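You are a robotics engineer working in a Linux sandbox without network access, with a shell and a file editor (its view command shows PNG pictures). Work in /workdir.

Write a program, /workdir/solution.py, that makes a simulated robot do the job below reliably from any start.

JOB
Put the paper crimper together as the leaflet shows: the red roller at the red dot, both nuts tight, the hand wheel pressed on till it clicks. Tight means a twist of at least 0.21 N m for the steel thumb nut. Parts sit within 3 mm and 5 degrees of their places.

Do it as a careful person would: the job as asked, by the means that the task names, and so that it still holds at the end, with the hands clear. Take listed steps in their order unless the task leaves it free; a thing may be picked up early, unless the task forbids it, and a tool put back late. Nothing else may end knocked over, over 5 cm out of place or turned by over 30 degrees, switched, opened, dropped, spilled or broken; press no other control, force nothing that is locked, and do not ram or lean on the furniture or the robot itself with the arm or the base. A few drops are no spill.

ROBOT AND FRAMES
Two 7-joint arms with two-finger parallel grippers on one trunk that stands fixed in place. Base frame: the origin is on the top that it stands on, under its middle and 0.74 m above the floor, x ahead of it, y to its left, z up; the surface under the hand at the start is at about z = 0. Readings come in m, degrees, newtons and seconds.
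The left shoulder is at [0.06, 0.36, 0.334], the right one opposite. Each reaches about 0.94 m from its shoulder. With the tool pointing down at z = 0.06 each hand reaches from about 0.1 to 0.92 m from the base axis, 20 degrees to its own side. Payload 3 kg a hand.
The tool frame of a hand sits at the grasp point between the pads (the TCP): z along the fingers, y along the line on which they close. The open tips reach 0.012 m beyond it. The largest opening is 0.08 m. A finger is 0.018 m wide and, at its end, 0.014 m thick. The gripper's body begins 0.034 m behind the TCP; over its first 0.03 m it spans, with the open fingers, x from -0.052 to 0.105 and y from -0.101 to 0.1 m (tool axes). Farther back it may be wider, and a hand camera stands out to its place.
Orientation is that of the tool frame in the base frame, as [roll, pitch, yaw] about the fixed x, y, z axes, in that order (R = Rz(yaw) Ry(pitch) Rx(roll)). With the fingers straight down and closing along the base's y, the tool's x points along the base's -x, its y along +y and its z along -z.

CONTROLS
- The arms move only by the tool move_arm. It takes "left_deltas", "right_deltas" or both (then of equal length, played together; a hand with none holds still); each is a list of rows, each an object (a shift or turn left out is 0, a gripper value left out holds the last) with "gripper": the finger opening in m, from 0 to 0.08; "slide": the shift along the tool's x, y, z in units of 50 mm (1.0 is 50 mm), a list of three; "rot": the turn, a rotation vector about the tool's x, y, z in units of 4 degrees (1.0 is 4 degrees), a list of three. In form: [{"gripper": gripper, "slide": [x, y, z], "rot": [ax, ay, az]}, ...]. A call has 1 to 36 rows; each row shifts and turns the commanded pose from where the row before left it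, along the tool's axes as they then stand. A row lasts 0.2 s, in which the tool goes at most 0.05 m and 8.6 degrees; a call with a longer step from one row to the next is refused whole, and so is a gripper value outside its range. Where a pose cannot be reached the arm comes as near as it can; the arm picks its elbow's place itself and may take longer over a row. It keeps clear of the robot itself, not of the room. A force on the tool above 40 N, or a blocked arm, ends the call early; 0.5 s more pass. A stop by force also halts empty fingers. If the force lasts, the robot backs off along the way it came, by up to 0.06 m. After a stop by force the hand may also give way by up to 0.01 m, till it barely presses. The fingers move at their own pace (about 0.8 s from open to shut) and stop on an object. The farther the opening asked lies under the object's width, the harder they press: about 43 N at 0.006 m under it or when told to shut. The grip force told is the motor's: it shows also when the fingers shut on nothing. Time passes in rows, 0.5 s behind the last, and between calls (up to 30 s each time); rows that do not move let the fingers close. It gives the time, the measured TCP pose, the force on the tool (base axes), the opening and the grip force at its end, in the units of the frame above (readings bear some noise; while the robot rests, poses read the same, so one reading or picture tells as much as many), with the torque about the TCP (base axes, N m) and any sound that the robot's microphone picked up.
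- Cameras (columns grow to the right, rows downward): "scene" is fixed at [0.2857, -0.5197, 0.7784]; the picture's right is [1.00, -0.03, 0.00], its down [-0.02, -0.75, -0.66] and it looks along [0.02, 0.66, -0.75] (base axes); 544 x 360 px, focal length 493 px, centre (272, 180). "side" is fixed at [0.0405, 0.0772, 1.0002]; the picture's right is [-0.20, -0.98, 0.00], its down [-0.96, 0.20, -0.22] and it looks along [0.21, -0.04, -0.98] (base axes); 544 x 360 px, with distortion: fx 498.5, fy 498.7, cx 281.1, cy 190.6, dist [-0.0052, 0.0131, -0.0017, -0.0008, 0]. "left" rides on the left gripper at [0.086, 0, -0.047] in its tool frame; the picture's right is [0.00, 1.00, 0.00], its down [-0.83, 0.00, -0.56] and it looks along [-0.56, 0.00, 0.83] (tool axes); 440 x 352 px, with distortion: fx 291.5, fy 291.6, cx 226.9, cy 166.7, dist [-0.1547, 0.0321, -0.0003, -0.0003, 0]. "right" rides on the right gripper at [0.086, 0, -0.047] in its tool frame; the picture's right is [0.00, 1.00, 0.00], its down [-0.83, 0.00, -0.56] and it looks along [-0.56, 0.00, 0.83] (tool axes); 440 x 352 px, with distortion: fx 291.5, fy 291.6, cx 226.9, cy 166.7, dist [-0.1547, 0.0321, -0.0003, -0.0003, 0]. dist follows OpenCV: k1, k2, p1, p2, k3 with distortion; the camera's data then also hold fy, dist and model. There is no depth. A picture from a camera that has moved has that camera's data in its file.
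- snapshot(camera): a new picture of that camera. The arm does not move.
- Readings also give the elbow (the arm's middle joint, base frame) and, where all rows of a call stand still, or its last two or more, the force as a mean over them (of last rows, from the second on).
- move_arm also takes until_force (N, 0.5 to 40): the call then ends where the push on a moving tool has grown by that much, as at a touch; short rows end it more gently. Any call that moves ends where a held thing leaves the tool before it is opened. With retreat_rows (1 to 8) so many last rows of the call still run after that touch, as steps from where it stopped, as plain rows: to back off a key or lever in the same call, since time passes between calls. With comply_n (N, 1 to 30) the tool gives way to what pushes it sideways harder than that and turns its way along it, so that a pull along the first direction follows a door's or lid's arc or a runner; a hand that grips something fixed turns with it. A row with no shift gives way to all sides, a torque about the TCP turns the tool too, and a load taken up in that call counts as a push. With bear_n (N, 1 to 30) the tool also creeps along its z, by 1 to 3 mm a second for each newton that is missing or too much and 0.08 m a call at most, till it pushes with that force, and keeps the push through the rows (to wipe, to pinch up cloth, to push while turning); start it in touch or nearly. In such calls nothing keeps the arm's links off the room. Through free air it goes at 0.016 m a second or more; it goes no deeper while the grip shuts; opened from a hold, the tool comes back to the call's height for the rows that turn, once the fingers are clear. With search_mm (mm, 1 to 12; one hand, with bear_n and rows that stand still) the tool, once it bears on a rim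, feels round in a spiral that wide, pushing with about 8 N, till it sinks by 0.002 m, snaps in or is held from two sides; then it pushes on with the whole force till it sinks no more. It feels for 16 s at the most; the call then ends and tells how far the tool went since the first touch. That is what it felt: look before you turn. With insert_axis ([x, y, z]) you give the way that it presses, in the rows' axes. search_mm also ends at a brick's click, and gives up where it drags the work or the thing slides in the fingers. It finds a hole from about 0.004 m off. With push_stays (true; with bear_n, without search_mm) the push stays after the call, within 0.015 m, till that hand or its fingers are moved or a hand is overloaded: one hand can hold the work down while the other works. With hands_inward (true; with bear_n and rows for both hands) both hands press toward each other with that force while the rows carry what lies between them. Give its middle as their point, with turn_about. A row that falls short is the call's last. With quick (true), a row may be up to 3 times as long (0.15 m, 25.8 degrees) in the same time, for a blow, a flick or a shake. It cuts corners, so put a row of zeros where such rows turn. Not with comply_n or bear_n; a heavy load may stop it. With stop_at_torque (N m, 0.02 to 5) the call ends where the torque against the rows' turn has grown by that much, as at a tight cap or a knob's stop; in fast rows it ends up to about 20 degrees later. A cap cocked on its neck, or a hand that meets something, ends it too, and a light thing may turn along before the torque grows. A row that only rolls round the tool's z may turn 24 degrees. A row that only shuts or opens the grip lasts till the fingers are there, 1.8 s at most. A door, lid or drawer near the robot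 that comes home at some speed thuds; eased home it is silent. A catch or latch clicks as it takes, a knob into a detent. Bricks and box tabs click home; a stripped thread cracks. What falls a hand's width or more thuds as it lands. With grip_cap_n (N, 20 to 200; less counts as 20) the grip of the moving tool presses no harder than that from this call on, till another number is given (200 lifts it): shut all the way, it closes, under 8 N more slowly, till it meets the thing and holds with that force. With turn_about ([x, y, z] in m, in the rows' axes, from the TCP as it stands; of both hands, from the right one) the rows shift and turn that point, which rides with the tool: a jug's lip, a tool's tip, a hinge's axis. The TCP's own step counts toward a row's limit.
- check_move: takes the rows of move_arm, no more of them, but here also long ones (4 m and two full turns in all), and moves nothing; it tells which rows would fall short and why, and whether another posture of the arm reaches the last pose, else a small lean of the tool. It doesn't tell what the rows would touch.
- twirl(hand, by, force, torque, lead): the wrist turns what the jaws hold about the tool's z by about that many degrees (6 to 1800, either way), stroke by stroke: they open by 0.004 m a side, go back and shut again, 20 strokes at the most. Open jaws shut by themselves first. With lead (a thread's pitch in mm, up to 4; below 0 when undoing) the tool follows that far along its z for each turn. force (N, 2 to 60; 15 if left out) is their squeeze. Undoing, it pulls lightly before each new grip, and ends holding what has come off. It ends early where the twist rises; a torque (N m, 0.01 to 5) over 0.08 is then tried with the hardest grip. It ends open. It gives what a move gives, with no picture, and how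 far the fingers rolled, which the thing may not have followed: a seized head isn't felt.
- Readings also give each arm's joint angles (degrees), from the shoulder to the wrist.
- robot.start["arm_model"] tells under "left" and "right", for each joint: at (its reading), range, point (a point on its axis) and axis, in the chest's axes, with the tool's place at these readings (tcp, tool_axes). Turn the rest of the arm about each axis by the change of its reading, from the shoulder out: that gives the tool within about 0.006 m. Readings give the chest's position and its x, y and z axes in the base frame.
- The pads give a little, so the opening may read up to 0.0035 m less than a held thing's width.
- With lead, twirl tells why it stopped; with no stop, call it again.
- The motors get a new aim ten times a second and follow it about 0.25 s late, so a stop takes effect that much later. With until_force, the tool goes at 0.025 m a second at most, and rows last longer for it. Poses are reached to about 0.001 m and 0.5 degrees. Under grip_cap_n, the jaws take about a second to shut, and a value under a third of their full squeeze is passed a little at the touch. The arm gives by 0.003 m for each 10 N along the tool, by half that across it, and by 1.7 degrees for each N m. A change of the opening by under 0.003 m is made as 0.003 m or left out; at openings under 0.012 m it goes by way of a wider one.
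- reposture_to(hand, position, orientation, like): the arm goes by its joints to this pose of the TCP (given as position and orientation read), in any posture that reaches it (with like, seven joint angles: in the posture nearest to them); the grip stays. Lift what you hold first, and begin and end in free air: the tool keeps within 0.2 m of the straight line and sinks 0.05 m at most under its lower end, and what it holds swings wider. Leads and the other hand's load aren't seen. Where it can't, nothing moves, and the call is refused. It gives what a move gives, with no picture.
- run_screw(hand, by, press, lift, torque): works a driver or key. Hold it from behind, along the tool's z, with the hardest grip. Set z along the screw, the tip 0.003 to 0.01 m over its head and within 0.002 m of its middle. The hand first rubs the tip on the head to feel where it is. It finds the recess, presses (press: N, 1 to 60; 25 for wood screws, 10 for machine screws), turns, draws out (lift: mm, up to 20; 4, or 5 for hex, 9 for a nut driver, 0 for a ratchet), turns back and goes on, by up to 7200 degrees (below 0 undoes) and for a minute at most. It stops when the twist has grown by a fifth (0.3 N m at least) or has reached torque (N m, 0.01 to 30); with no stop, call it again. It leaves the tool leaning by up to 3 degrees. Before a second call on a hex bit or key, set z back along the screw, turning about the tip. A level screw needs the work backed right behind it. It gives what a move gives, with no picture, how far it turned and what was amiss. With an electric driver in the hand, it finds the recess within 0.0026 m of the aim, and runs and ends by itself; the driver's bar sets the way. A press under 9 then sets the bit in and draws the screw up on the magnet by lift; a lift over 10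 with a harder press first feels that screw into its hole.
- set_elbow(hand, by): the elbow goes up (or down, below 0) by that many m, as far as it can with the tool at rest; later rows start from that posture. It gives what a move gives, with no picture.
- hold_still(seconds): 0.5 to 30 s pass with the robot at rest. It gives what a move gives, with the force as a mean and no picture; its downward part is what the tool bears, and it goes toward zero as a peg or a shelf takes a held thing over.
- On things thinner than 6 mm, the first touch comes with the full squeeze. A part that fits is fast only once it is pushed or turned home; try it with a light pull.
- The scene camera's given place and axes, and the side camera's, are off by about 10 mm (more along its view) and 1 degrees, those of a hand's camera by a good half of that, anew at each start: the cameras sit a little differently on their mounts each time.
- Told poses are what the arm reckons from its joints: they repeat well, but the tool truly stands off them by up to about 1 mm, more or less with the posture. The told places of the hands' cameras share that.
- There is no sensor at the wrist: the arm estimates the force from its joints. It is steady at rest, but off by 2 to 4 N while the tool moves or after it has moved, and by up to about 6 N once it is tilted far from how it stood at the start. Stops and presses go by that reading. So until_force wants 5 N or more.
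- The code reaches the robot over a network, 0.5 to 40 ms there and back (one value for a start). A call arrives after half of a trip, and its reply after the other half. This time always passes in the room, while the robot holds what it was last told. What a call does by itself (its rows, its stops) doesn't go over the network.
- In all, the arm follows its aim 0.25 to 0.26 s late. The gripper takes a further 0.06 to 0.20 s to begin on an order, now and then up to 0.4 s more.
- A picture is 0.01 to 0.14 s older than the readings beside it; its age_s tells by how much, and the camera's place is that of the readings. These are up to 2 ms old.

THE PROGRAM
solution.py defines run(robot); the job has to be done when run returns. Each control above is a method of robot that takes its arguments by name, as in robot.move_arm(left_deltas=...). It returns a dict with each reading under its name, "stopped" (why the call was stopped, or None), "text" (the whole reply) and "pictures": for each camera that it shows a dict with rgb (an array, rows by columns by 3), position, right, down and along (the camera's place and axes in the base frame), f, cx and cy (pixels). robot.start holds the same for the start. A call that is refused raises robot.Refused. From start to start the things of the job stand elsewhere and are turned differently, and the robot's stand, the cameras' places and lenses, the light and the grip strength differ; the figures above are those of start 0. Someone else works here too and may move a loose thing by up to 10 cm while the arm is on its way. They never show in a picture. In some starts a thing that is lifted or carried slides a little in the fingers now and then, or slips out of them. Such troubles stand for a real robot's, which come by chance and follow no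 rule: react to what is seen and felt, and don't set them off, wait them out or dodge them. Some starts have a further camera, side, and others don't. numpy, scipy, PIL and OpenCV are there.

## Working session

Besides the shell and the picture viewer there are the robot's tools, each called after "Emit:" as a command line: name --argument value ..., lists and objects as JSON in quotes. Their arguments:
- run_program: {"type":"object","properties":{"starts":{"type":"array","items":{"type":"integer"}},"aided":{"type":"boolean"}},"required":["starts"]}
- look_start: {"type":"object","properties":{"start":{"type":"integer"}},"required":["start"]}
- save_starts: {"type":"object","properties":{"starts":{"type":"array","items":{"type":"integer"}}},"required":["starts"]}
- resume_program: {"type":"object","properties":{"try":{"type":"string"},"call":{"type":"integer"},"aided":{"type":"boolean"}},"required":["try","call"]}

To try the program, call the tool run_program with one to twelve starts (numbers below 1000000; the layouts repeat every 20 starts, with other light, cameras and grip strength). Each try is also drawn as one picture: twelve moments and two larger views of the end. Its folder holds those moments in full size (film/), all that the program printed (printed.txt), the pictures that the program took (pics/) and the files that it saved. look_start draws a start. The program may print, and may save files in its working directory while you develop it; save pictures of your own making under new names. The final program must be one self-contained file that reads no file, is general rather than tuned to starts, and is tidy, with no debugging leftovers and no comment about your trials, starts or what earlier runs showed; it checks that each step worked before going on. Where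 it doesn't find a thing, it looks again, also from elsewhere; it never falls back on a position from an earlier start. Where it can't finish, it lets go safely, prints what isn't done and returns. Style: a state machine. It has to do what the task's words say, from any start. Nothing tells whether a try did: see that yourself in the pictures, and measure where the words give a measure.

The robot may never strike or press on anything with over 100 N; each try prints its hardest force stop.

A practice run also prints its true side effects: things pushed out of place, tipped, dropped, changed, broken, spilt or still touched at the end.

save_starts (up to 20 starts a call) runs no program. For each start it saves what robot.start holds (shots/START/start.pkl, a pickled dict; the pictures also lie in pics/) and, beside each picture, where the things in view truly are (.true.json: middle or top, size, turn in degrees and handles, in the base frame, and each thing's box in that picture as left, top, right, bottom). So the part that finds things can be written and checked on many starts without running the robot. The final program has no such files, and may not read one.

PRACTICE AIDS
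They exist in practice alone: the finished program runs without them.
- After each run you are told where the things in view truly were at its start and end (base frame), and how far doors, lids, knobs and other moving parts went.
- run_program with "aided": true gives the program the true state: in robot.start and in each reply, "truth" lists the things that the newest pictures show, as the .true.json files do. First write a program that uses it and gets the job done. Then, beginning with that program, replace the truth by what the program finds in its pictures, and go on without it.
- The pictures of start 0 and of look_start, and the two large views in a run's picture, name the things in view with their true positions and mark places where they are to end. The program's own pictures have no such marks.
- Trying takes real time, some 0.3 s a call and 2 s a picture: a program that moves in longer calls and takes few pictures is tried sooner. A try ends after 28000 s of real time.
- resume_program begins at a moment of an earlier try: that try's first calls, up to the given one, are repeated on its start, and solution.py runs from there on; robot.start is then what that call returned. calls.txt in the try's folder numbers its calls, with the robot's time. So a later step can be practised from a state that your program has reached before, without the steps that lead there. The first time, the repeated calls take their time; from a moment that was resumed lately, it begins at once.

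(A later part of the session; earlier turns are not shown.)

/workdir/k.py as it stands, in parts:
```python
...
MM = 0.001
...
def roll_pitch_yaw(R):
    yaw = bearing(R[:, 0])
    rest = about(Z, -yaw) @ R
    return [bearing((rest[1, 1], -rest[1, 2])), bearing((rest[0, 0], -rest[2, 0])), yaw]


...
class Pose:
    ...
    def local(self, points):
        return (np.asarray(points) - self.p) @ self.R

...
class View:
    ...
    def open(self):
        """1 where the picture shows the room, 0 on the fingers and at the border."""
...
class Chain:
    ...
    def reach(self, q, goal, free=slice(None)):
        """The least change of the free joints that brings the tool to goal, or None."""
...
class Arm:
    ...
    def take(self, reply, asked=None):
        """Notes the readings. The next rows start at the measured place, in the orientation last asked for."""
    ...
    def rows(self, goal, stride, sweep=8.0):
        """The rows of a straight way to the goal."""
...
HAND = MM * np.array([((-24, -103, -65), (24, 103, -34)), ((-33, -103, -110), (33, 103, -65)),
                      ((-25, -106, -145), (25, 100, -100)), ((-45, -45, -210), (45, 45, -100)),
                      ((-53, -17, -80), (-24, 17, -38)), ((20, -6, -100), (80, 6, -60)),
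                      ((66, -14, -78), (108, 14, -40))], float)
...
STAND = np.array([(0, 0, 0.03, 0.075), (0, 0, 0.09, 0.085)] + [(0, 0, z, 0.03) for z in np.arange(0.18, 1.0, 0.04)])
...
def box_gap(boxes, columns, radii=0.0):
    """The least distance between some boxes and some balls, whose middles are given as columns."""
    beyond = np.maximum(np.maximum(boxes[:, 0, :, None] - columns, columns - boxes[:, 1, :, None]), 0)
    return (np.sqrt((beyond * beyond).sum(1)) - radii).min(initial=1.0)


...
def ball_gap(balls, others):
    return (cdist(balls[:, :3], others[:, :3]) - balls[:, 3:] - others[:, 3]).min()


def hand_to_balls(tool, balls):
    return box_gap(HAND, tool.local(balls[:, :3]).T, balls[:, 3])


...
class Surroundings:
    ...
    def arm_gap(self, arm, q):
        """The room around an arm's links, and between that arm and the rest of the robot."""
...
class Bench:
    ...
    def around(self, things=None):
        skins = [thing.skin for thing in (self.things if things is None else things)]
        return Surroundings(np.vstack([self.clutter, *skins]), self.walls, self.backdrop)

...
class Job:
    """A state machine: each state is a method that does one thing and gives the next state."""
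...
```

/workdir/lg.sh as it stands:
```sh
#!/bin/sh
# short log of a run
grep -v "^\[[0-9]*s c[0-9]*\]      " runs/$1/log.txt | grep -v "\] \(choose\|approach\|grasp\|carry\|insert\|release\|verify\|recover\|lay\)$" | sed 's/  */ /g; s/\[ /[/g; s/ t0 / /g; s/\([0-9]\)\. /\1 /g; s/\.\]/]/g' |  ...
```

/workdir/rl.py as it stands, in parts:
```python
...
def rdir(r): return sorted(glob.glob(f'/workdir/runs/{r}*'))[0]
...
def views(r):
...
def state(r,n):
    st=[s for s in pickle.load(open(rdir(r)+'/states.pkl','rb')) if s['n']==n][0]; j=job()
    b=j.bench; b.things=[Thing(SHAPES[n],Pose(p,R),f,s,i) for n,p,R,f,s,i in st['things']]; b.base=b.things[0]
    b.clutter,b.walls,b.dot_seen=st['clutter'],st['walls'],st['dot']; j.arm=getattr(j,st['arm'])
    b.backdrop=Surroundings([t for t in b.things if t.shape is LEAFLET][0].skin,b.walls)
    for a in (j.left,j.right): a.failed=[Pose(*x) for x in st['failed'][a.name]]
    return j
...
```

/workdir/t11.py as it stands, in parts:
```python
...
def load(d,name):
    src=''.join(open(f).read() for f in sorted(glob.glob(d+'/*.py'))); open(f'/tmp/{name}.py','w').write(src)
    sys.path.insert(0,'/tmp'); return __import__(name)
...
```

```bash
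cd /workdir && ls runs/039_start26 runs/039_start26/film | head -40; sed -n 185,205p runs/039_start26/calls.txt | cut -c1-400; grep -n "SETBACK" runs/039_start26/log.txt | head -2 | cut -c1-900; ./lg.sh 039_start26 260 | head -30
```

```text
runs/039_start26:
calls.txt
film
film.png
log.txt
pics
printed.txt
solution.py
states.pkl
views.pkl

runs/039_start26/film:
00_0s.png
01_25s.png
02_74s.png
03_101s.png
04_160s.png
05_191s.png
06_243s.png
07_286s.png
08_385s.png
09_483s.png
10_580s.png
11_724s.png
185 308.1 s move_arm
186 309.2 s move_arm
187 314.9 s move_arm
188 315.8 s move_arm
189 317.3 s move_arm
190 317.4 s snapshot
191 331.6 s check_move
192 332.5 s move_arm
193 335.8 s reposture_to
194 336.7 s move_arm
195 336.7 s snapshot
196 336.9 s check_move
197 338.2 s move_arm
198 339.0 s move_arm
199 340.5 s move_arm
200 340.6 s check_move
201 341.6 s move_arm
202 345.0 s reposture_to
203 346.1 s move_arm
204 347.1 s move_arm
205 347.1 s snapshot
229:[603s c197]   SETBACK the right hand did not arrive (stopped in row 5 (right hand): the force on the tool passed its limit at 42 N (the readings are from after the stop); the commanded pose is now the measured one)
253:[649s c226]   SETBACK the right hand did not arrive (stopped in row 5 (right hand): the force on the tool passed its limit at 40 N (the readings are from after the stop); the commanded pose is now the measured one)
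[0s c0] begin
[339s c34] walls [690.1 534 ] dot True base [357.7 75.5 9 ] 90.0 plate[169.7 92.7 5 ] s0.75; red roller[396.9 3.2 62 ] s0.68; sleeve[334.9 -201.8 66 ] s0.87; sleeve[419.7 325 66 ] s0.83; hand wheel[420.4 170.4 13.5] s0.53; idle roller[493.4 354.9 55 ] s0.43; b
[360s c34] PLAN 22s right bush[338.9 73.4 26 ] s0.68 -> ('lower bush', 15.5) cost 3.4 hold [0 0 14] | yaw80 pit-0 o35 c0.0 | yaw-120 pit-0 o35 c2.2
[371s c40] err [-0.1 0.4 0 ]
[383s c52] sag 0.0 [-0.1 -0 0.1]
[387s c53] over seat [0.4 -0.9 -0.2]
[389s c56] seating 0.76 bush[357.7 91 19 ] s0.68 1
[389s c56] seating 0.76 bush[357.7 91 19 ] s1.00 1
[389s c56] true seat [0.3 -1 0 ] 0
[460s c56] PLAN 71s left bush[201.8 -96.7 8 ] s0.68 -> ('lower bush', -15.5) cost 7.2 hold [0.5 0 14 ] | yaw130 pit8 o35 c0.9 | yaw-60 pit8 o35 c3.6
[471s c65] err [-0.4 0.8 0 ]
[481s c76] over seat [0.4 -0.8 0.1]
[482s c79] seating 0.73 bush[357.7 60 19 ] s0.68 1
[482s c79] seating 0.73 bush[357.7 60 19 ] s1.00 1
[482s c79] true seat [0.3 0 0 ] 0
[484s c79] PLAN 2s left red roller[396.9 3.2 62 ] s0.68 -> ('red roller', -15.5) cost 0.2 hold [0 0 47] | yaw-0 pit-0 o22 c0.0 | yaw-0 pit-0 o22 c0.0
[488s c87] err [-0.1 0.7 0 ]
[496s c98] over seat [0.4 -0.5 -0 ]
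[497s c101] seating 0.59 red roller[357.7 60 69 ] s0.68 1
[498s c101] seating 0.59 red roller[357.7 60 69 ] s1.00 1
[498s c101] true seat [0.3 -1 0 ] 0
[500s c101] PLAN 2s left idle roller[493.4 354.9 55 ] s0.43 -> ('idle roller', 15.5) cost 0.5 hold [0 0 49] | yaw-0 pit-0 o22 c0.0 | yaw-120 pit-0 o22 c0.3
[504s c109] err [0.6 0.6 0 ]
[513s c120] over seat [-0.1 -0.8 0.1]
[515s c123] seating 0.56 idle roller[357.7 91 62 ] s0.43 1
[515s c123] seating 0.56 idle roller[357.7 91 62 ] s1.00 1
[515s c123] true seat [-0.7 -1 0 ] 0
[518s c123] PLAN 3s left sleeve[334.9 -201.8 66 ] s0.87 -> ('sleeve', -66) cost 1.8 hold [0 0 39] | yaw-0 pit-0 o32 c0.1 | yaw-130 pit-0 o32 c1.3
[526s c131] err [0.7 0.7 0 ]
[536s c142] over seat [0.6 -0.3 -0.2]
```

```bash
cd /workdir && sed -n 215,232p runs/039_start26/log.txt | cut -c1-500; cat rl.py; cat dev.py | head -120; ls runs/039_start26/pics | sed -n 30,70p
```

```text
[579s c187] release
[579s c188]      move_ r [357.4  75.2 111.8] w54.0 F [-0.1, 0.4, 0.1]    
[580s c189]      move_ r [357.5  74.8 157. ] w54.0 F [-0.1, 0.6, -0.5]    
[580s c189] verify
[580s c190]   seating 0.63 plate[357.7  75.5 103. ] t0 s0.75 1
[580s c190]   seating 0.63 plate[357.7  75.5 103. ] t0 s1.00 1
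[580s c190]   true seat [ 0.3  0.5 -0. ] 0
[580s c190] choose
[596s c190]   PLAN 16s right bush[327.7  13.   26. ] t0 s0.76 -> table[210.  10.   8.] t0 cost 9.8 hold [-2.6  0.  12.8] | yaw-160 pit-48 o35 c4.1 | yaw-90 pit-48 o35 c4.5
[596s c190] approach
[600s c192]      move_ r [357.3  75.1 186.6] w54.0 F [0.6, 0.5, -1.7]    
[601s c193]      repos r [320.6  10.3 189.5] w54.0 F [-2.1, 2.2, -0.7]    
[601s c194]      move_ r [320.6  10.3 189.5] w34.8 F [-2.0, 2.2, -0.3]    
[603s c197]      move_ r [318.5  10.2 111.3] w35.0 F [-2.4, -0.8, 1.2]  row 5 (right hand): the force on the tool passed its limit at 42 N (the readings are from after the  
[603s c197]   SETBACK the right hand did not arrive (stopped in row 5 (right hand): the force on the tool passed its limit at 42 N (the readings are from after the stop); the commanded pose is now the measured one)
[603s c197] recover
[603s c198]      move_ r [318.5  10.2 111.3] w35.0 F [-2.6, -0.8, 1.1]    
[604s c199]      move_ r [319.   10.3 151. ] w34.8 F [-1.1, 1.8, -2.8]    
from k import *
import pickle,glob,time
np.set_printoptions(precision=1,suppress=True,linewidth=200)
SHAPES={s.name:s for s in (BASE,PLATE,BLOCK,LEAFLET,BUSH,NUT,WHEEL,SLEEVE,DRIVE,IDLER,PEG)}
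TN={BUSH:'brass bush',NUT:'steel thumb nut',WHEEL:'hand wheel',SLEEVE:'spacer sleeve',DRIVE:'drive roller',IDLER:'idle roller',PLATE:'bearing plate',BLOCK:'parts block'}
def rdir(r): return sorted(glob.glob(f'/workdir/runs/{r}*'))[0]
def desc(t): return f"{t.shape.name}{t.pose.p*1e3} t{t.tilt:.0f} s{t.score:.2f}"
def views(r):
    raw=pickle.load(open(rdir(r)+'/views.pkl','rb')); M={}
    for x in raw[::-1]:
        if x['hand'] not in M: m=M[x['hand']]=Mount(); m.correct(x['err']); m.grey=x['grey']
    for h,m in M.items():
        if m.grey is None:
            st=pickle.load(open(rdir(r)+'/states.pkl','rb'))[-1]['mounts'][h]; m.correct(st[0]); m.grey=st[1]
    out=[]
    for x in raw:
        v=View(x['pic'],M[x['hand']],Pose(x['p'],x['R']),x['w']); v.tag,v.n,v.truth,v.hand=x['tag'],x['n'],x['truth'],x['hand']
        v.things=[Thing(SHAPES[n],Pose(p,R),f) for n,p,R,f in x['things']]
        v.held=x['held'] and Thing(SHAPES[x['held'][0]],v.tool@Pose(*x['held'][1:])); out.append(v)
    return out
def true_of(t,truth):
    c=[x for x in (truth or []) if x['name']==TN.get(t.shape)]
    return min(c,key=lambda x:np.linalg.norm(x['centre']-t.pose.p)) if c else None
class R_: pass
def job(i=0):
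    r=R_(); r.start=pickle.load(open(f'/workdir/shots/{i}/start.pkl','rb')); return Job(r)
def state(r,n):
    st=[s for s in pickle.load(open(rdir(r)+'/states.pkl','rb')) if s['n']==n][0]; j=job()
    b=j.bench; b.things=[Thing(SHAPES[n],Pose(p,R),f,s,i) for n,p,R,f,s,i in st['things']]; b.base=b.things[0]
    b.clutter,b.walls,b.dot_seen=st['clutter'],st['walls'],st['dot']; j.arm=getattr(j,st['arm'])
    b.backdrop=Surroundings([t for t in b.things if t.shape is LEAFLET][0].skin,b.walls)
    for a in (j.left,j.right): a.failed=[Pose(*x) for x in st['failed'][a.name]]
    return j
def pdesc(e):
    if e is None: return 'NONE'
    p=e.plan; yp=lambda s:f"y{bearing(np.cross(Z,s.tool.R[:,1])*-1):.0f} p{math.degrees(math.asin(np.clip(-s.tool.R[2,0],-1,1))):.0f} c{s.cost:.1f}"
    return f"{p.arm.name[0]} {desc(p.thing)[:-6]} -> {e.seat and (e.seat.label,e.seat.x) or f'table{p.put.thing.p*1e3} t{angle_between(p.put.thing.axis,Z):.0f}'} cost {p.cost:.1f} | {yp(p.pick)} | {yp(p.put)}"
def topview(b,label=''):
    S=700; im=np.full((int(.78*S),int(1.0*S),3),235,np.uint8); px=lambda p:np.c_[(0.64-p[:,1])*S,(0.73-p[:,0])*S].astype(int)
    C={BUSH:(0,170,220),NUT:(130,130,130),WHEEL:(0,0,0),SLEEVE:(60,60,60),DRIVE:(0,0,220),IDLER:(200,150,100),PLATE:(0,200,0),BASE:(0,110,0),BLOCK:(110,160,200),LEAFLET:(220,200,200),PEG:(0,0,0)}
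    for t in sorted(b.things,key=lambda t:t.top if t.shape is not BASE else .018):
        for part in t.shape.body: cv2.fillConvexPoly(im,cv2.convexHull(px(t.pose.place(part))),C[t.shape])
        if t.shape.is_round and not upright(t): cv2.putText(im,'%.0f'%t.tilt,tuple(px(t.pose.p[None])[0]+[8,0]),0,.4,(255,0,0))
    for u in px(b.clutter): cv2.circle(im,tuple(u),2,(255,0,255),-1)
    cv2.circle(im,tuple(px(np.zeros((1,3)))[0]),int(.085*S),(0,0,0),1); x=int((.64-b.walls[1])*S); cv2.line(im,(x,0),(x,999),(0,0,0))
    cv2.putText(im,label,(10,20),0,.6,(0,0,0)); return im


# ================================================================ development hooks
import pickle, time, os, traceback
np.set_printoptions(precision=1, suppress=True, linewidth=200)
LOG=open('log.txt','w'); T0=time.time(); VIEWS=[]; CUR={'state':'','truth':None,'n':0}
def log(*a): print(f'[{time.time()-T0:.0f}s c{CUR["n"]}]',*a,file=LOG,flush=True)
TN={BUSH:'brass bush',NUT:'steel thumb nut',WHEEL:'hand wheel',SLEEVE:'spacer sleeve',DRIVE:'drive roller',IDLER:'idle roller',PLATE:'bearing plate',BLOCK:'parts block'}
def desc(t): return f"{t.shape.name}{t.pose.p*1e3} t{t.tilt:.0f} s{t.score:.2f}"
def true_of(t):
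    c=[x for x in (CUR['truth'] or []) if x['name']==TN.get(t.shape)]
    return min(c,key=lambda x:np.linalg.norm(x['centre']-t.pose.p)) if c else None
LIMIT=1200; P0=time.process_time()
def watch():
    if time.process_time()-P0>LIMIT: log('WATCHDOG'); raise RuntimeError('watchdog')
_plan_move=plan_move
def plan_move(*a,**k):
    watch(); return _plan_move(*a,**k)
class Spy:
    def __init__(s,r): s.r=r; s.start=r.start; s.Refused=r.Refused
    def __getattr__(s,n):
        def f(**k):
            CUR['n']+=1; watch()
            try: r=getattr(s.r,n)(**k)
            except s.r.Refused as e: log('   REFUSED',n,e); raise
            if n=='snapshot': CUR['truth']=r.get('truth'); CUR['pic']=r['pictures'][k['camera']]
            elif n=='check_move':
                if any('fall short' in q for q in r): log('   check',r['text'][:200])
            else:
                h=k.get('hand') or ('left' if 'left_deltas' in k else 'right')
                o={a:b for a,b in k.items() if a in('until_force','search_mm','stop_at_torque','torque')}
                log('    ',n[:5],h[0],np.array(r[h+'_position'])*1e3,'w%.1f'%(r[h+'_gripper_width']*1e3),'F',r[h+'_force'],o or '',(r.get('stopped') or '')[:110].replace('stopped in ',''),r.get('heard') or '',r.get('fingers rolled') or '')
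            return r
        return f
_look=Arm.look
def look(self):
    v=_look(self); j=CUR['job']
    VIEWS.append(dict(tag=CUR['state'],truth=CUR['truth'],hand=self.name,pic=dict(CUR['pic'],rgb=np.asarray(CUR['pic']['rgb'],np.uint8)),p=self.tool.p,R=self.tool.R,w=self.opening,q=self.q,n=CUR['n'],
        err=self.mount.error,grey=self.mount.grey,things=[(t.shape.name,t.pose.p,t.pose.R,t.fixed) for t in j.bench.things],
        held=j.held and (j.held.shape.name,j.hold.pose.p,j.hold.pose.R)))
    return v
Arm.look=look
_check=Bench.check
def check(self,views):
    before={t:t.pose for t in self.things}; g=_check(self,views)
    for t in g:
        x=true_of(t); log('  GONE',desc(t),x and (x['centre'],x['tilt']))
    return g
Bench.check=check
def snap_state(j):
    b=j.bench
    return dict(things=[(t.shape.name,t.pose.p,t.pose.R,t.fixed,t.score,t.inspected) for t in b.things],clutter=b.clutter,walls=b.walls,dot=b.dot_seen,arm=j.arm.name,n=CUR['n'],
      mounts={a.name:(a.mount.error,a.mount.grey) for a in (j.left,j.right)},failed={a.name:[(p.p,p.R) for p in a.failed] for a in (j.left,j.right)})
STATES=[]
def wrap_state(name):
    f=getattr(Job,name)
    def g(self):
        CUR['state']=name; CUR['job']=self; log(name); t=time.time()
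        if name=='choose': STATES.append(snap_state(self))
        if name==globals().get('STOP_AT'): return None
        try: r=f(self)
        except Setback as e: log('  SETBACK',e); raise
        if name in('begin','survey','inspect'):
            log('  walls',self.bench.walls*1e3,'dot',self.bench.dot_seen,'base',self.bench.base.pose.p*1e3,'%.1f'%bearing(self.bench.base.pose.R[:,0]),'; '.join(desc(t) for t in self.bench.loose()))
        if name=='choose' and r!=self.finish:
            p=self.plan; yp=lambda s:f"yaw{bearing(np.cross(Z,s.tool.R[:,1])*-1):.0f} pit{math.degrees(math.asin(np.clip(-s.tool.R[2,0],-1,1))):.0f} o{s.opening*1e3:.0f} c{s.cost:.1f}"
            log(f"  PLAN {time.time()-t:.0f}s",p.arm.name,desc(p.thing),'->',self.errand.seat and (self.errand.seat.label,self.errand.seat.x) or f"table{p.put.thing.p*1e3} t{angle_between(p.put.thing.axis,Z):.0f}",f"cost {p.cost:.1f} hold",p.hold.pose.p*1e3,'|',yp(p.pick),'|',yp(p.put))
        if name=='approach' and (x:=true_of(self.plan.thing)): log('  err',(self.plan.thing.pose.p-x['centre'])*1e3)
        if name=='carry' and globals().get('SLID'):
            v=self.arm.look(); x=true_of(self.held)
            if x: log('  slid',(x['centre']-self.held.pose.p)@self.arm.tool.R*1e3,'tilt',x['tilt'],'%.1f'%self.held.tilt)
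        if name=='insert' and self.held: log('  over seat',(self.held.pose.p-self.plan.put.thing.p)*1e3)
        if name=='verify' and (x:=true_of(self.plan.thing)): log('  true seat',(x['centre']-self.plan.thing.pose.p)*1e3,x['tilt'])
        return r
    g.__name__=name; setattr(Job,name,g)
for n in 'begin survey inspect choose approach grasp carry lay insert screw tighten press release verify recover give_up finish'.split(): wrap_state(n)
_seating=seating
def seating(thing,views,others):
    r=_seating(thing,views,others)
    if CUR['state']!='survey' or (r<.3)==(thing in others): log('  seating %.2f'%r,desc(thing),len(views))
    return r
_tw=Job.twists
def twists(self,m):
    for r in _tw(self,m): log('  twist %.2f'%r); yield r
Job.twists=twists
_sag=sag
def sag(t,v):
    r=_sag(t,v); x=true_of(t); log('  sag %.1f'%(r*1e3),x and (x['centre']-t.pose.p)*1e3); return r
SHAPES={s.name:s for s in (BASE,PLATE,BLOCK,LEAFLET,BUSH,NUT,WHEEL,SLEEVE,DRIVE,IDLER,PEG)}
def restore(j,st):
    b=j.bench; b.things=[Thing(SHAPES[n],Pose(p,R),f,s,i) for n,p,R,f,s,i in st['things']]; b.base=b.things[0]
    b.clutter,b.walls,b.dot_seen=st['clutter'],st['walls'],st['dot']; j.arm=getattr(j,st['arm'])
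    b.backdrop=Surroundings([t for t in b.things if t.shape is LEAFLET][0].skin,b.walls)
    for a in (j.left,j.right):
        a.mount.correct(st['mounts'][a.name][0]); a.mount.grey=st['mounts'][a.name][1]; a.failed=[Pose(*x) for x in st['failed'][a.name]]
def run(robot):
    import builtins; out=[]
    global print
    try:
        if globals().get('RESUME'):
            st=[s for s in pickle.load(open(f'/workdir/runs/{RESUME[0]}/states.pkl','rb')) if s['n']==RESUME[1]][0]
            s0=pickle.load(open('/workdir/shots/0/start.pkl','rb')); robot.start=dict(s0,**robot.hold_still(seconds=0.5)); CUR['n']=RESUME[1]+1
            j=Job(Spy(robot)); restore(j,st); j.begin=j.choose
        else: j=Job(Spy(robot))
        j.run()
    finally:
        pickle.dump(VIEWS,open('views.pkl','wb')); pickle.dump(STATES,open('states.pkl','wb')); log('END cpu %.0f'%(time.process_time()-P0))
033_right.png
035_right.json
035_right.png
038_right.json
038_right.png
040_right.json
040_right.png
044_right.json
044_right.png
047_right.json
047_right.png
062_right.json
062_right.png
067_right.json
067_right.png
075_left.json
075_left.png
078_left.json
078_left.png
094_left.json
094_left.png
100_left.json
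100_left.png
103_left.json
103_left.png
119_left.json
119_left.png
124_left.json
124_left.png
127_left.json
127_left.png
143_left.json
143_left.png
148_left.json
148_left.png
152_left.json
152_left.png
167_left.json
167_left.png
173_left.json
173_left.png
```

View /workdir/runs/039_start26/film.png

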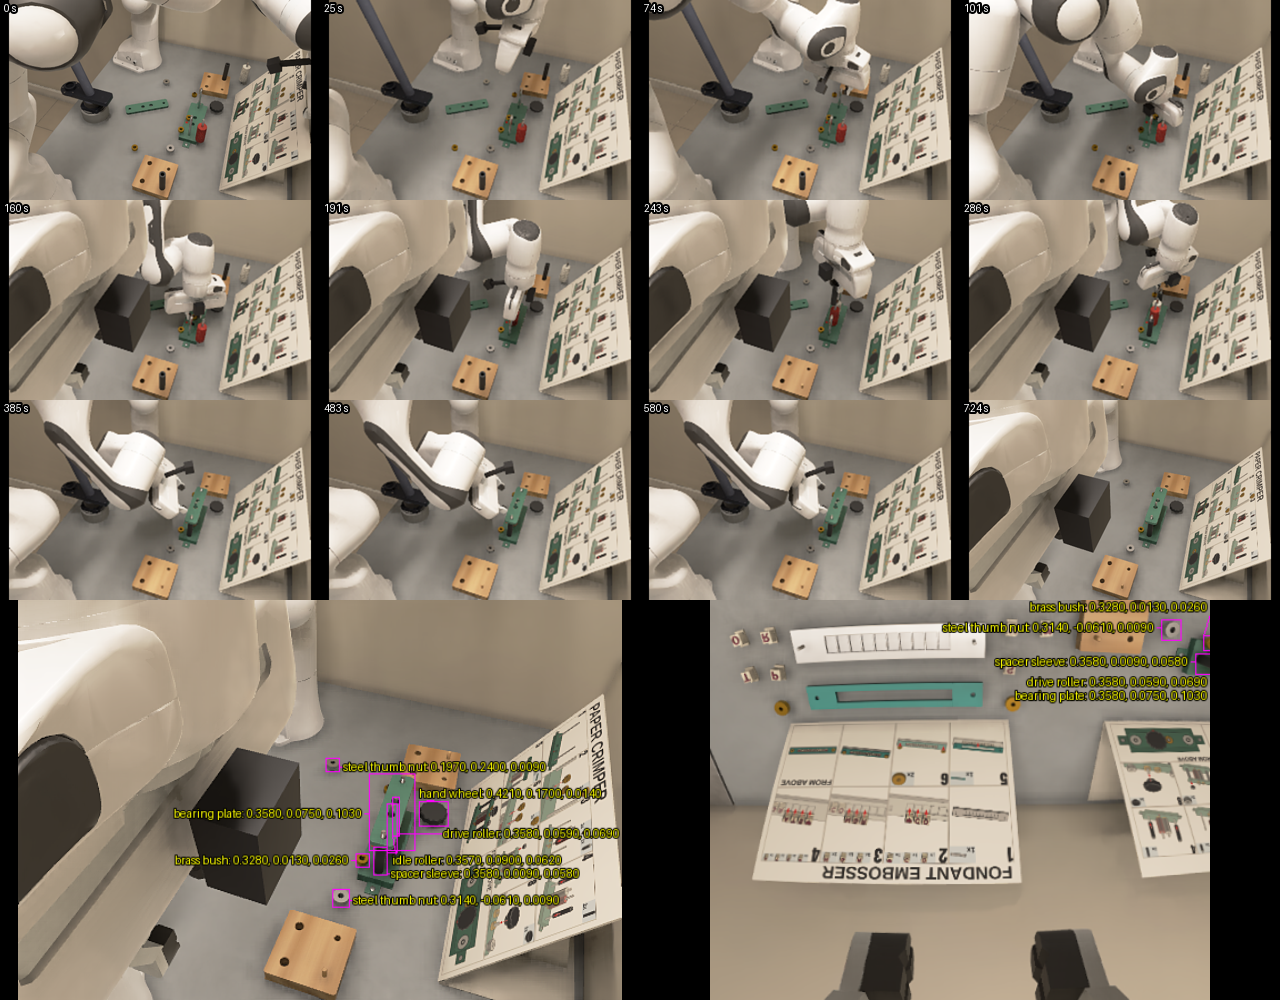

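```bash
cd /workdir && export OMP_NUM_THREADS=1 OPENBLAS_NUM_THREADS=1; cat > /tmp/a.py <<'E'
from rl import *
j=state('039_start26',190); b=j.bench
V=views('039_start26')
for v in V:
    if 190<v.n<206: print(v.n,v.tag,v.tool.p*1e3,roll_pitch_yaw(v.tool.R))
raw=[x for x in pickle.load(open(rdir('039_start26')+'/views.pkl','rb')) if x['n']==195][0]
tool=Pose(raw['p'],raw['R']); q=raw['q']; print(q)
arm=j.right
for z in (189,120,100,90,80,70,50,30):
    t=Pose(np.array([tool.p[0],tool.p[1],z*MM]),tool.R)
    q=arm.chain.reach(q,t)
    _,balls=arm.chain.balls(q)
    out=[]
    for th in b.things:
        loc=t.local(th.skin).T
        g=[box_gap(HAND[i:i+1],loc) for i in range(len(HAND))]
        if min(g)<.02: out.append((th.shape.name,int(np.argmin(g)),round(min(g)*1e3,1)))
    print(z,q,out,'stand',ball_gap(balls[:13],STAND)*1e3,(cdist(balls[:13,:3],STAND[:,:3])-balls[:13,3:]-STAND[:,3]).min(1)*1e3,hand_to_balls(t,STAND)*1e3, b.around().arm_gap(arm,q)*1e3)
print(balls*1e3)
E
PYTHONPATH=. python /tmp/a.py
```

```text
Traceback (most recent call last):
  File "/tmp/a.py", line 1, in <module>
    from rl import *
  File "/workdir/rl.py", line 1, in <module>
    from k import *
  File "/workdir/k.py", line 8, in <module>
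    import cv2
ModuleNotFoundError: No module named 'cv2'
```

View /workdir/runs/039_start26/film/08_385s.png

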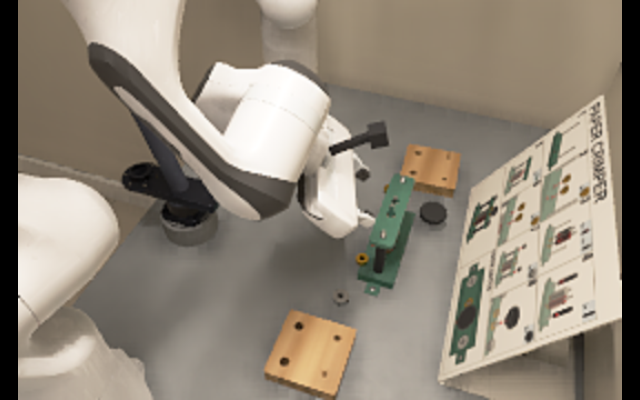

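```bash
cd /workdir && export OMP_NUM_THREADS=1 OPENBLAS_NUM_THREADS=1; echo $PYTHONPATH; PYTHONPATH=.:$PYTHONPATH python /tmp/a.py
```

```text
195 approach [320.6  10.3 189.5] [-180.0, -48.20000000000001, 19.8]
205 survey [ 319.8 -150.   314.8] [-179.9, -15.9, 179.9]
[ -11.9  -13.6   68.7  151.6 -107.2   17.4  -37. ]
189 [ -11.9  -13.5   68.8  151.6 -107.4   17.5  -36.8] [] stand 75.3455019081883 [130.6 105.6  75.3 164.2 157.6 148.1 122.8 107.6 113.9 119.5 222.6 185.4 154.4] 100.34939709196522 27.67275095409415
120 [ -11.6   18.9   69.4  152.1 -121.    47.1  -37. ] [] stand 75.13563240298225 [116.  104.9  75.1 164.5 157.7 179.1 183.4 194.1 219.7 242.3 327.2 278.5 231.7] 100.42746679708713 27.567816201491123
100 [  -7.9   24.6   65.1  151.6 -124.3   51.9  -36.4] [] stand 74.69017541163832 [105.7  98.8  74.7 164.3 157.6 182.7 192.3 206.4 235.8 261.5 342.2 293.7 245.5] 89.71379975196474 27.345087705819157
90 [  -6.2   27.    63.   151.2 -125.9   53.9  -36. ] [] stand 74.59461803453037 [101.   92.8  74.6 164.7 157.2 184.5 195.6 211.4 241.9 269.5 347.8 299.6 251. ] 83.21534962195483 27.29730901726518
80 [  -4.6   29.4   61.1  150.8 -127.5   55.7  -35.6] [] stand 75.13506330201766 [ 96.7  87.1  75.1 164.2 156.5 186.4 198.8 216.1 247.6 276.1 352.8 304.2 255.9] 77.07373591394563 27.56753165100882
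70 [  -3.2   31.6   59.3  150.4 -129.    57.3  -35.2] [('plate', 0, np.float64(19.9))] stand 75.45043843074698 [ 92.7  81.7  75.5 162.3 156.2 187.2 201.9 219.9 253.  281.9 357.1 308.4 260.5] 71.331020267157 27.725219215373492
50 [  -0.5   35.7   55.9  149.4 -131.8   60.2  -34.4] [('base', 6, np.float64(13.5)), ('plate', 6, np.float64(17.9))] stand 64.80864907086249 [ 85.8  72.   64.8 151.4 155.8 189.1 205.9 226.3 260.9 292.8 363.5 315.9 267.9] 61.227124525868994 22.404324535431243
30 [   1.8   39.6   52.7  148.1 -134.5   62.7  -33.5] [('base', 6, np.float64(0.2)), ('parts block', 0, np.float64(17.5)), ('nut', 0, np.float64(16.8)), ('red roller', 6, np.float64(19.4)), ('sleeve', 6, np.float64(14.0)), ('plate', 6, np.float64(0.0))] stand 52.77273425269348 [ 80.6  63.8  52.8 141.5 149.7 190.7 210.1 231.8 268.2 300.9 368.9 321.3 273.9] 53.29445396124084 16.386367126346737
[[ 208.4  -30.1  136.6   50. ]
 [ 180.3  -40.2  163.3   50. ]
 [ 145.2  -52.8  196.6   50. ]
 [ 237.9  -71.1  222.7   55. ]
 [ 242.7   -3.   253.6   58. ]
 [ 261.9  -18.5  309.2   42. ]
 [ 279.7  -52.2  356.6   45. ]
 [ 295.7 -113.2  391.6   55. ]
 [ 315.1 -173.8  437.2   62. ]
 [ 336.7 -202.5  497.3   62. ]
 [ 332.6 -318.7  517.8   62. ]
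 [ 297.8 -286.5  545.7   62. ]
 [ 263.  -254.3  573.6   62. ]
 [ 123.7 -357.8  411.1   64. ]
 [ 168.3 -356.3  465.1   64. ]
 [ 213.  -354.9  519.    64. ]
 [  62.1 -424.8  334.1   68. ]
 [  57.9 -294.8  334.1   68. ]
 [  60.  -359.8  234.1   75. ]
 [  60.  -359.8  134.1   70. ]
 [  60.  -359.8   34.1   85. ]]
```

```bash
cd /workdir && cat build.sh; cat > /tmp/exp.py <<'E'

def run(robot):
    s0=pickle.load(open('/workdir/shots/0/start.pkl','rb')); robot.start=dict(s0,**robot.hold_still(seconds=0.5))
    j=Job(robot); a=j.right
    print(a.tool.p*1e3,a.q)
    goal=Pose(np.array([a.tool.p[0],a.tool.p[1],0.078]),a.tool.R)
    for z in (160,130,115,105,98,92,86,80):
        g=Pose(np.array([goal.p[0],goal.p[1],z*MM]),goal.R)
        r=robot.move_arm(right_deltas=a.rows(g,0.01)+[{},{}],until_force=15); a.take(r,g)
        print(z,a.tool.p*1e3,a.q,r['right_force'],r['right_moment'],r['right_elbow'],r['stopped'])
        if r['stopped']: break
    for c in ('scene','side','right','left'):
        try: robot.snapshot(camera=c)
        except Exception as e: print(e)
E
./build.sh dev.py /tmp/exp.py
```

```text
#!/bin/sh
cd /workdir; cat src/*.py > k.py; cp k.py solution.py
for f in "$@"; do cat $f >> solution.py; done
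python -m py_compile solution.py && echo built
built
```

Emit:
resume_program --try "039_start26" --call 195 --aided true

```text
start 26: the program ran to its end; ended at 345 s after 9 calls; force stops 0; side effects: cr plate is still touched; picture: runs/040_start26/film.png
truly, at the start (base frame, m): brass bush middle [0.339, 0.073, 0.026], turned -96.0 degrees; brass bush middle [0.325, 0.216, 0.008], turned 31.0 degrees; spacer sleeve middle [0.42, 0.324, 0.066], turned -87.0 degrees; idle roller middle [0.493, 0.354, 0.055], turned -18.0 degrees; brass bush middle [0.202, -0.097, 0.008], turned -28.0 degrees; brass bush middle [0.328, 0.013, 0.026], turned -115.0 degrees; spacer sleeve middle [0.335, -0.202, 0.066], turned -89.0 degrees; drive roller middle [0.397, 0.003, 0.062], turned -90.0 degrees; bearing plate middle [0.17, 0.092, 0.005], turned 33.0 degrees; steel thumb nut middle [0.197, 0.24, 0.009], turned -135.0 degrees; steel thumb nut middle [0.314, -0.061, 0.009], turned -125.0 degrees; hand wheel middle [0.421, 0.17, 0.014], turned -165.0 degrees; paper crimper leaflet middle [0.582, 0.067, 0.133], turned -88.0 degrees; parts block middle [0.391, 0.291, 0.022], turned -87.0 degrees
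truly, at the end (base frame, m): brass bush middle [0.325, 0.216, 0.008], turned 31.0 degrees; spacer sleeve middle [0.357, 0.141, 0.058], turned -126.0 degrees; idle roller middle [0.357, 0.09, 0.062], turned -139.0 degrees; brass bush middle [0.328, 0.013, 0.026], turned -115.0 degrees; spacer sleeve middle [0.358, 0.009, 0.058], turned 141.0 degrees; drive roller middle [0.358, 0.059, 0.069], turned -90.0 degrees; bearing plate middle [0.358, 0.076, 0.103], turned -90.0 degrees; steel thumb nut middle [0.197, 0.24, 0.009], turned -135.0 degrees; steel thumb nut middle [0.314, -0.061, 0.009], turned -125.0 degrees; hand wheel middle [0.421, 0.17, 0.014], turned -165.0 degrees; parts block middle [0.304, -0.171, 0.022], turned -89.0 degrees; paper crimper leaflet middle [0.582, 0.067, 0.133], turned -88.0 degrees; parts block middle [0.391, 0.291, 0.022], turned -87.0 degrees; heart tile middle [0.328, -0.283, 0.013], turned -86.0 degrees; letter n tile middle [0.328, -0.34, 0.013], turned -93.0 degrees; letter s tile middle [0.393, -0.34, 0.013], turned -93.0 degrees
[320.3  10.1 189.1] [ -11.9  -13.6   68.7  151.6 -107.2   17.4  -37. ]
160 [320.4  10.3 160.7] [ -14.7   -0.8   72.8  151.8 -113.    29.5  -35.6] [-1.3, 0.7, 0.5] [0.1, -0.15, 0.12] [0.0991, -0.289, 0.6499] None
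130 [320.1  10.3 130.1] [ -12.4   14.5   70.5  152.1 -118.9   43.3  -36.8] [-1.5, 1.1, 0.4] [-0.2, 0.0, 0.09] [0.1802, -0.3071, 0.6331] None
115 [320.4  10.3 114.6] [  -9.2   19.6   67.   151.8 -121.6   47.7  -36.4] [-0.6, 0.2, 0.0] [-0.09, -0.13, 0.12] [0.207, -0.3069, 0.621] None
105 [318.9  10.1 111.4] [  -8.    20.3   66.2  152.  -121.9   49.2  -36.2] [-3.5, -0.1, 4.5] [-0.26, -0.08, -0.15] [0.2099, -0.305, 0.619] stopped in row 2 (right hand): the force on the tool changed by as much as was asked; the commanded pose now lies on the row's line, as far along as the tool got
```

```bash
cd /workdir && ls runs/040_start26/pics | tail; python - <<'E'
import cv2,glob,numpy as np
fs=sorted(glob.glob('runs/040_start26/pics/*.png'))[-4:]
print(fs)
ims=[cv2.resize(cv2.imread(f),(816,540),interpolation=cv2.INTER_CUBIC) for f in fs]
cv2.imwrite('v/a.png',np.vstack([np.hstack(ims[:2]),np.hstack(ims[2:])]))
E
```

```text
223_right.json
223_right.png
229_scene.json
229_scene.png
230_side.json
230_side.png
231_right.json
231_right.png
232_left.json
232_left.png
['runs/040_start26/pics/229_scene.png', 'runs/040_start26/pics/230_side.png', 'runs/040_start26/pics/231_right.png', 'runs/040_start26/pics/232_left.png']
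```

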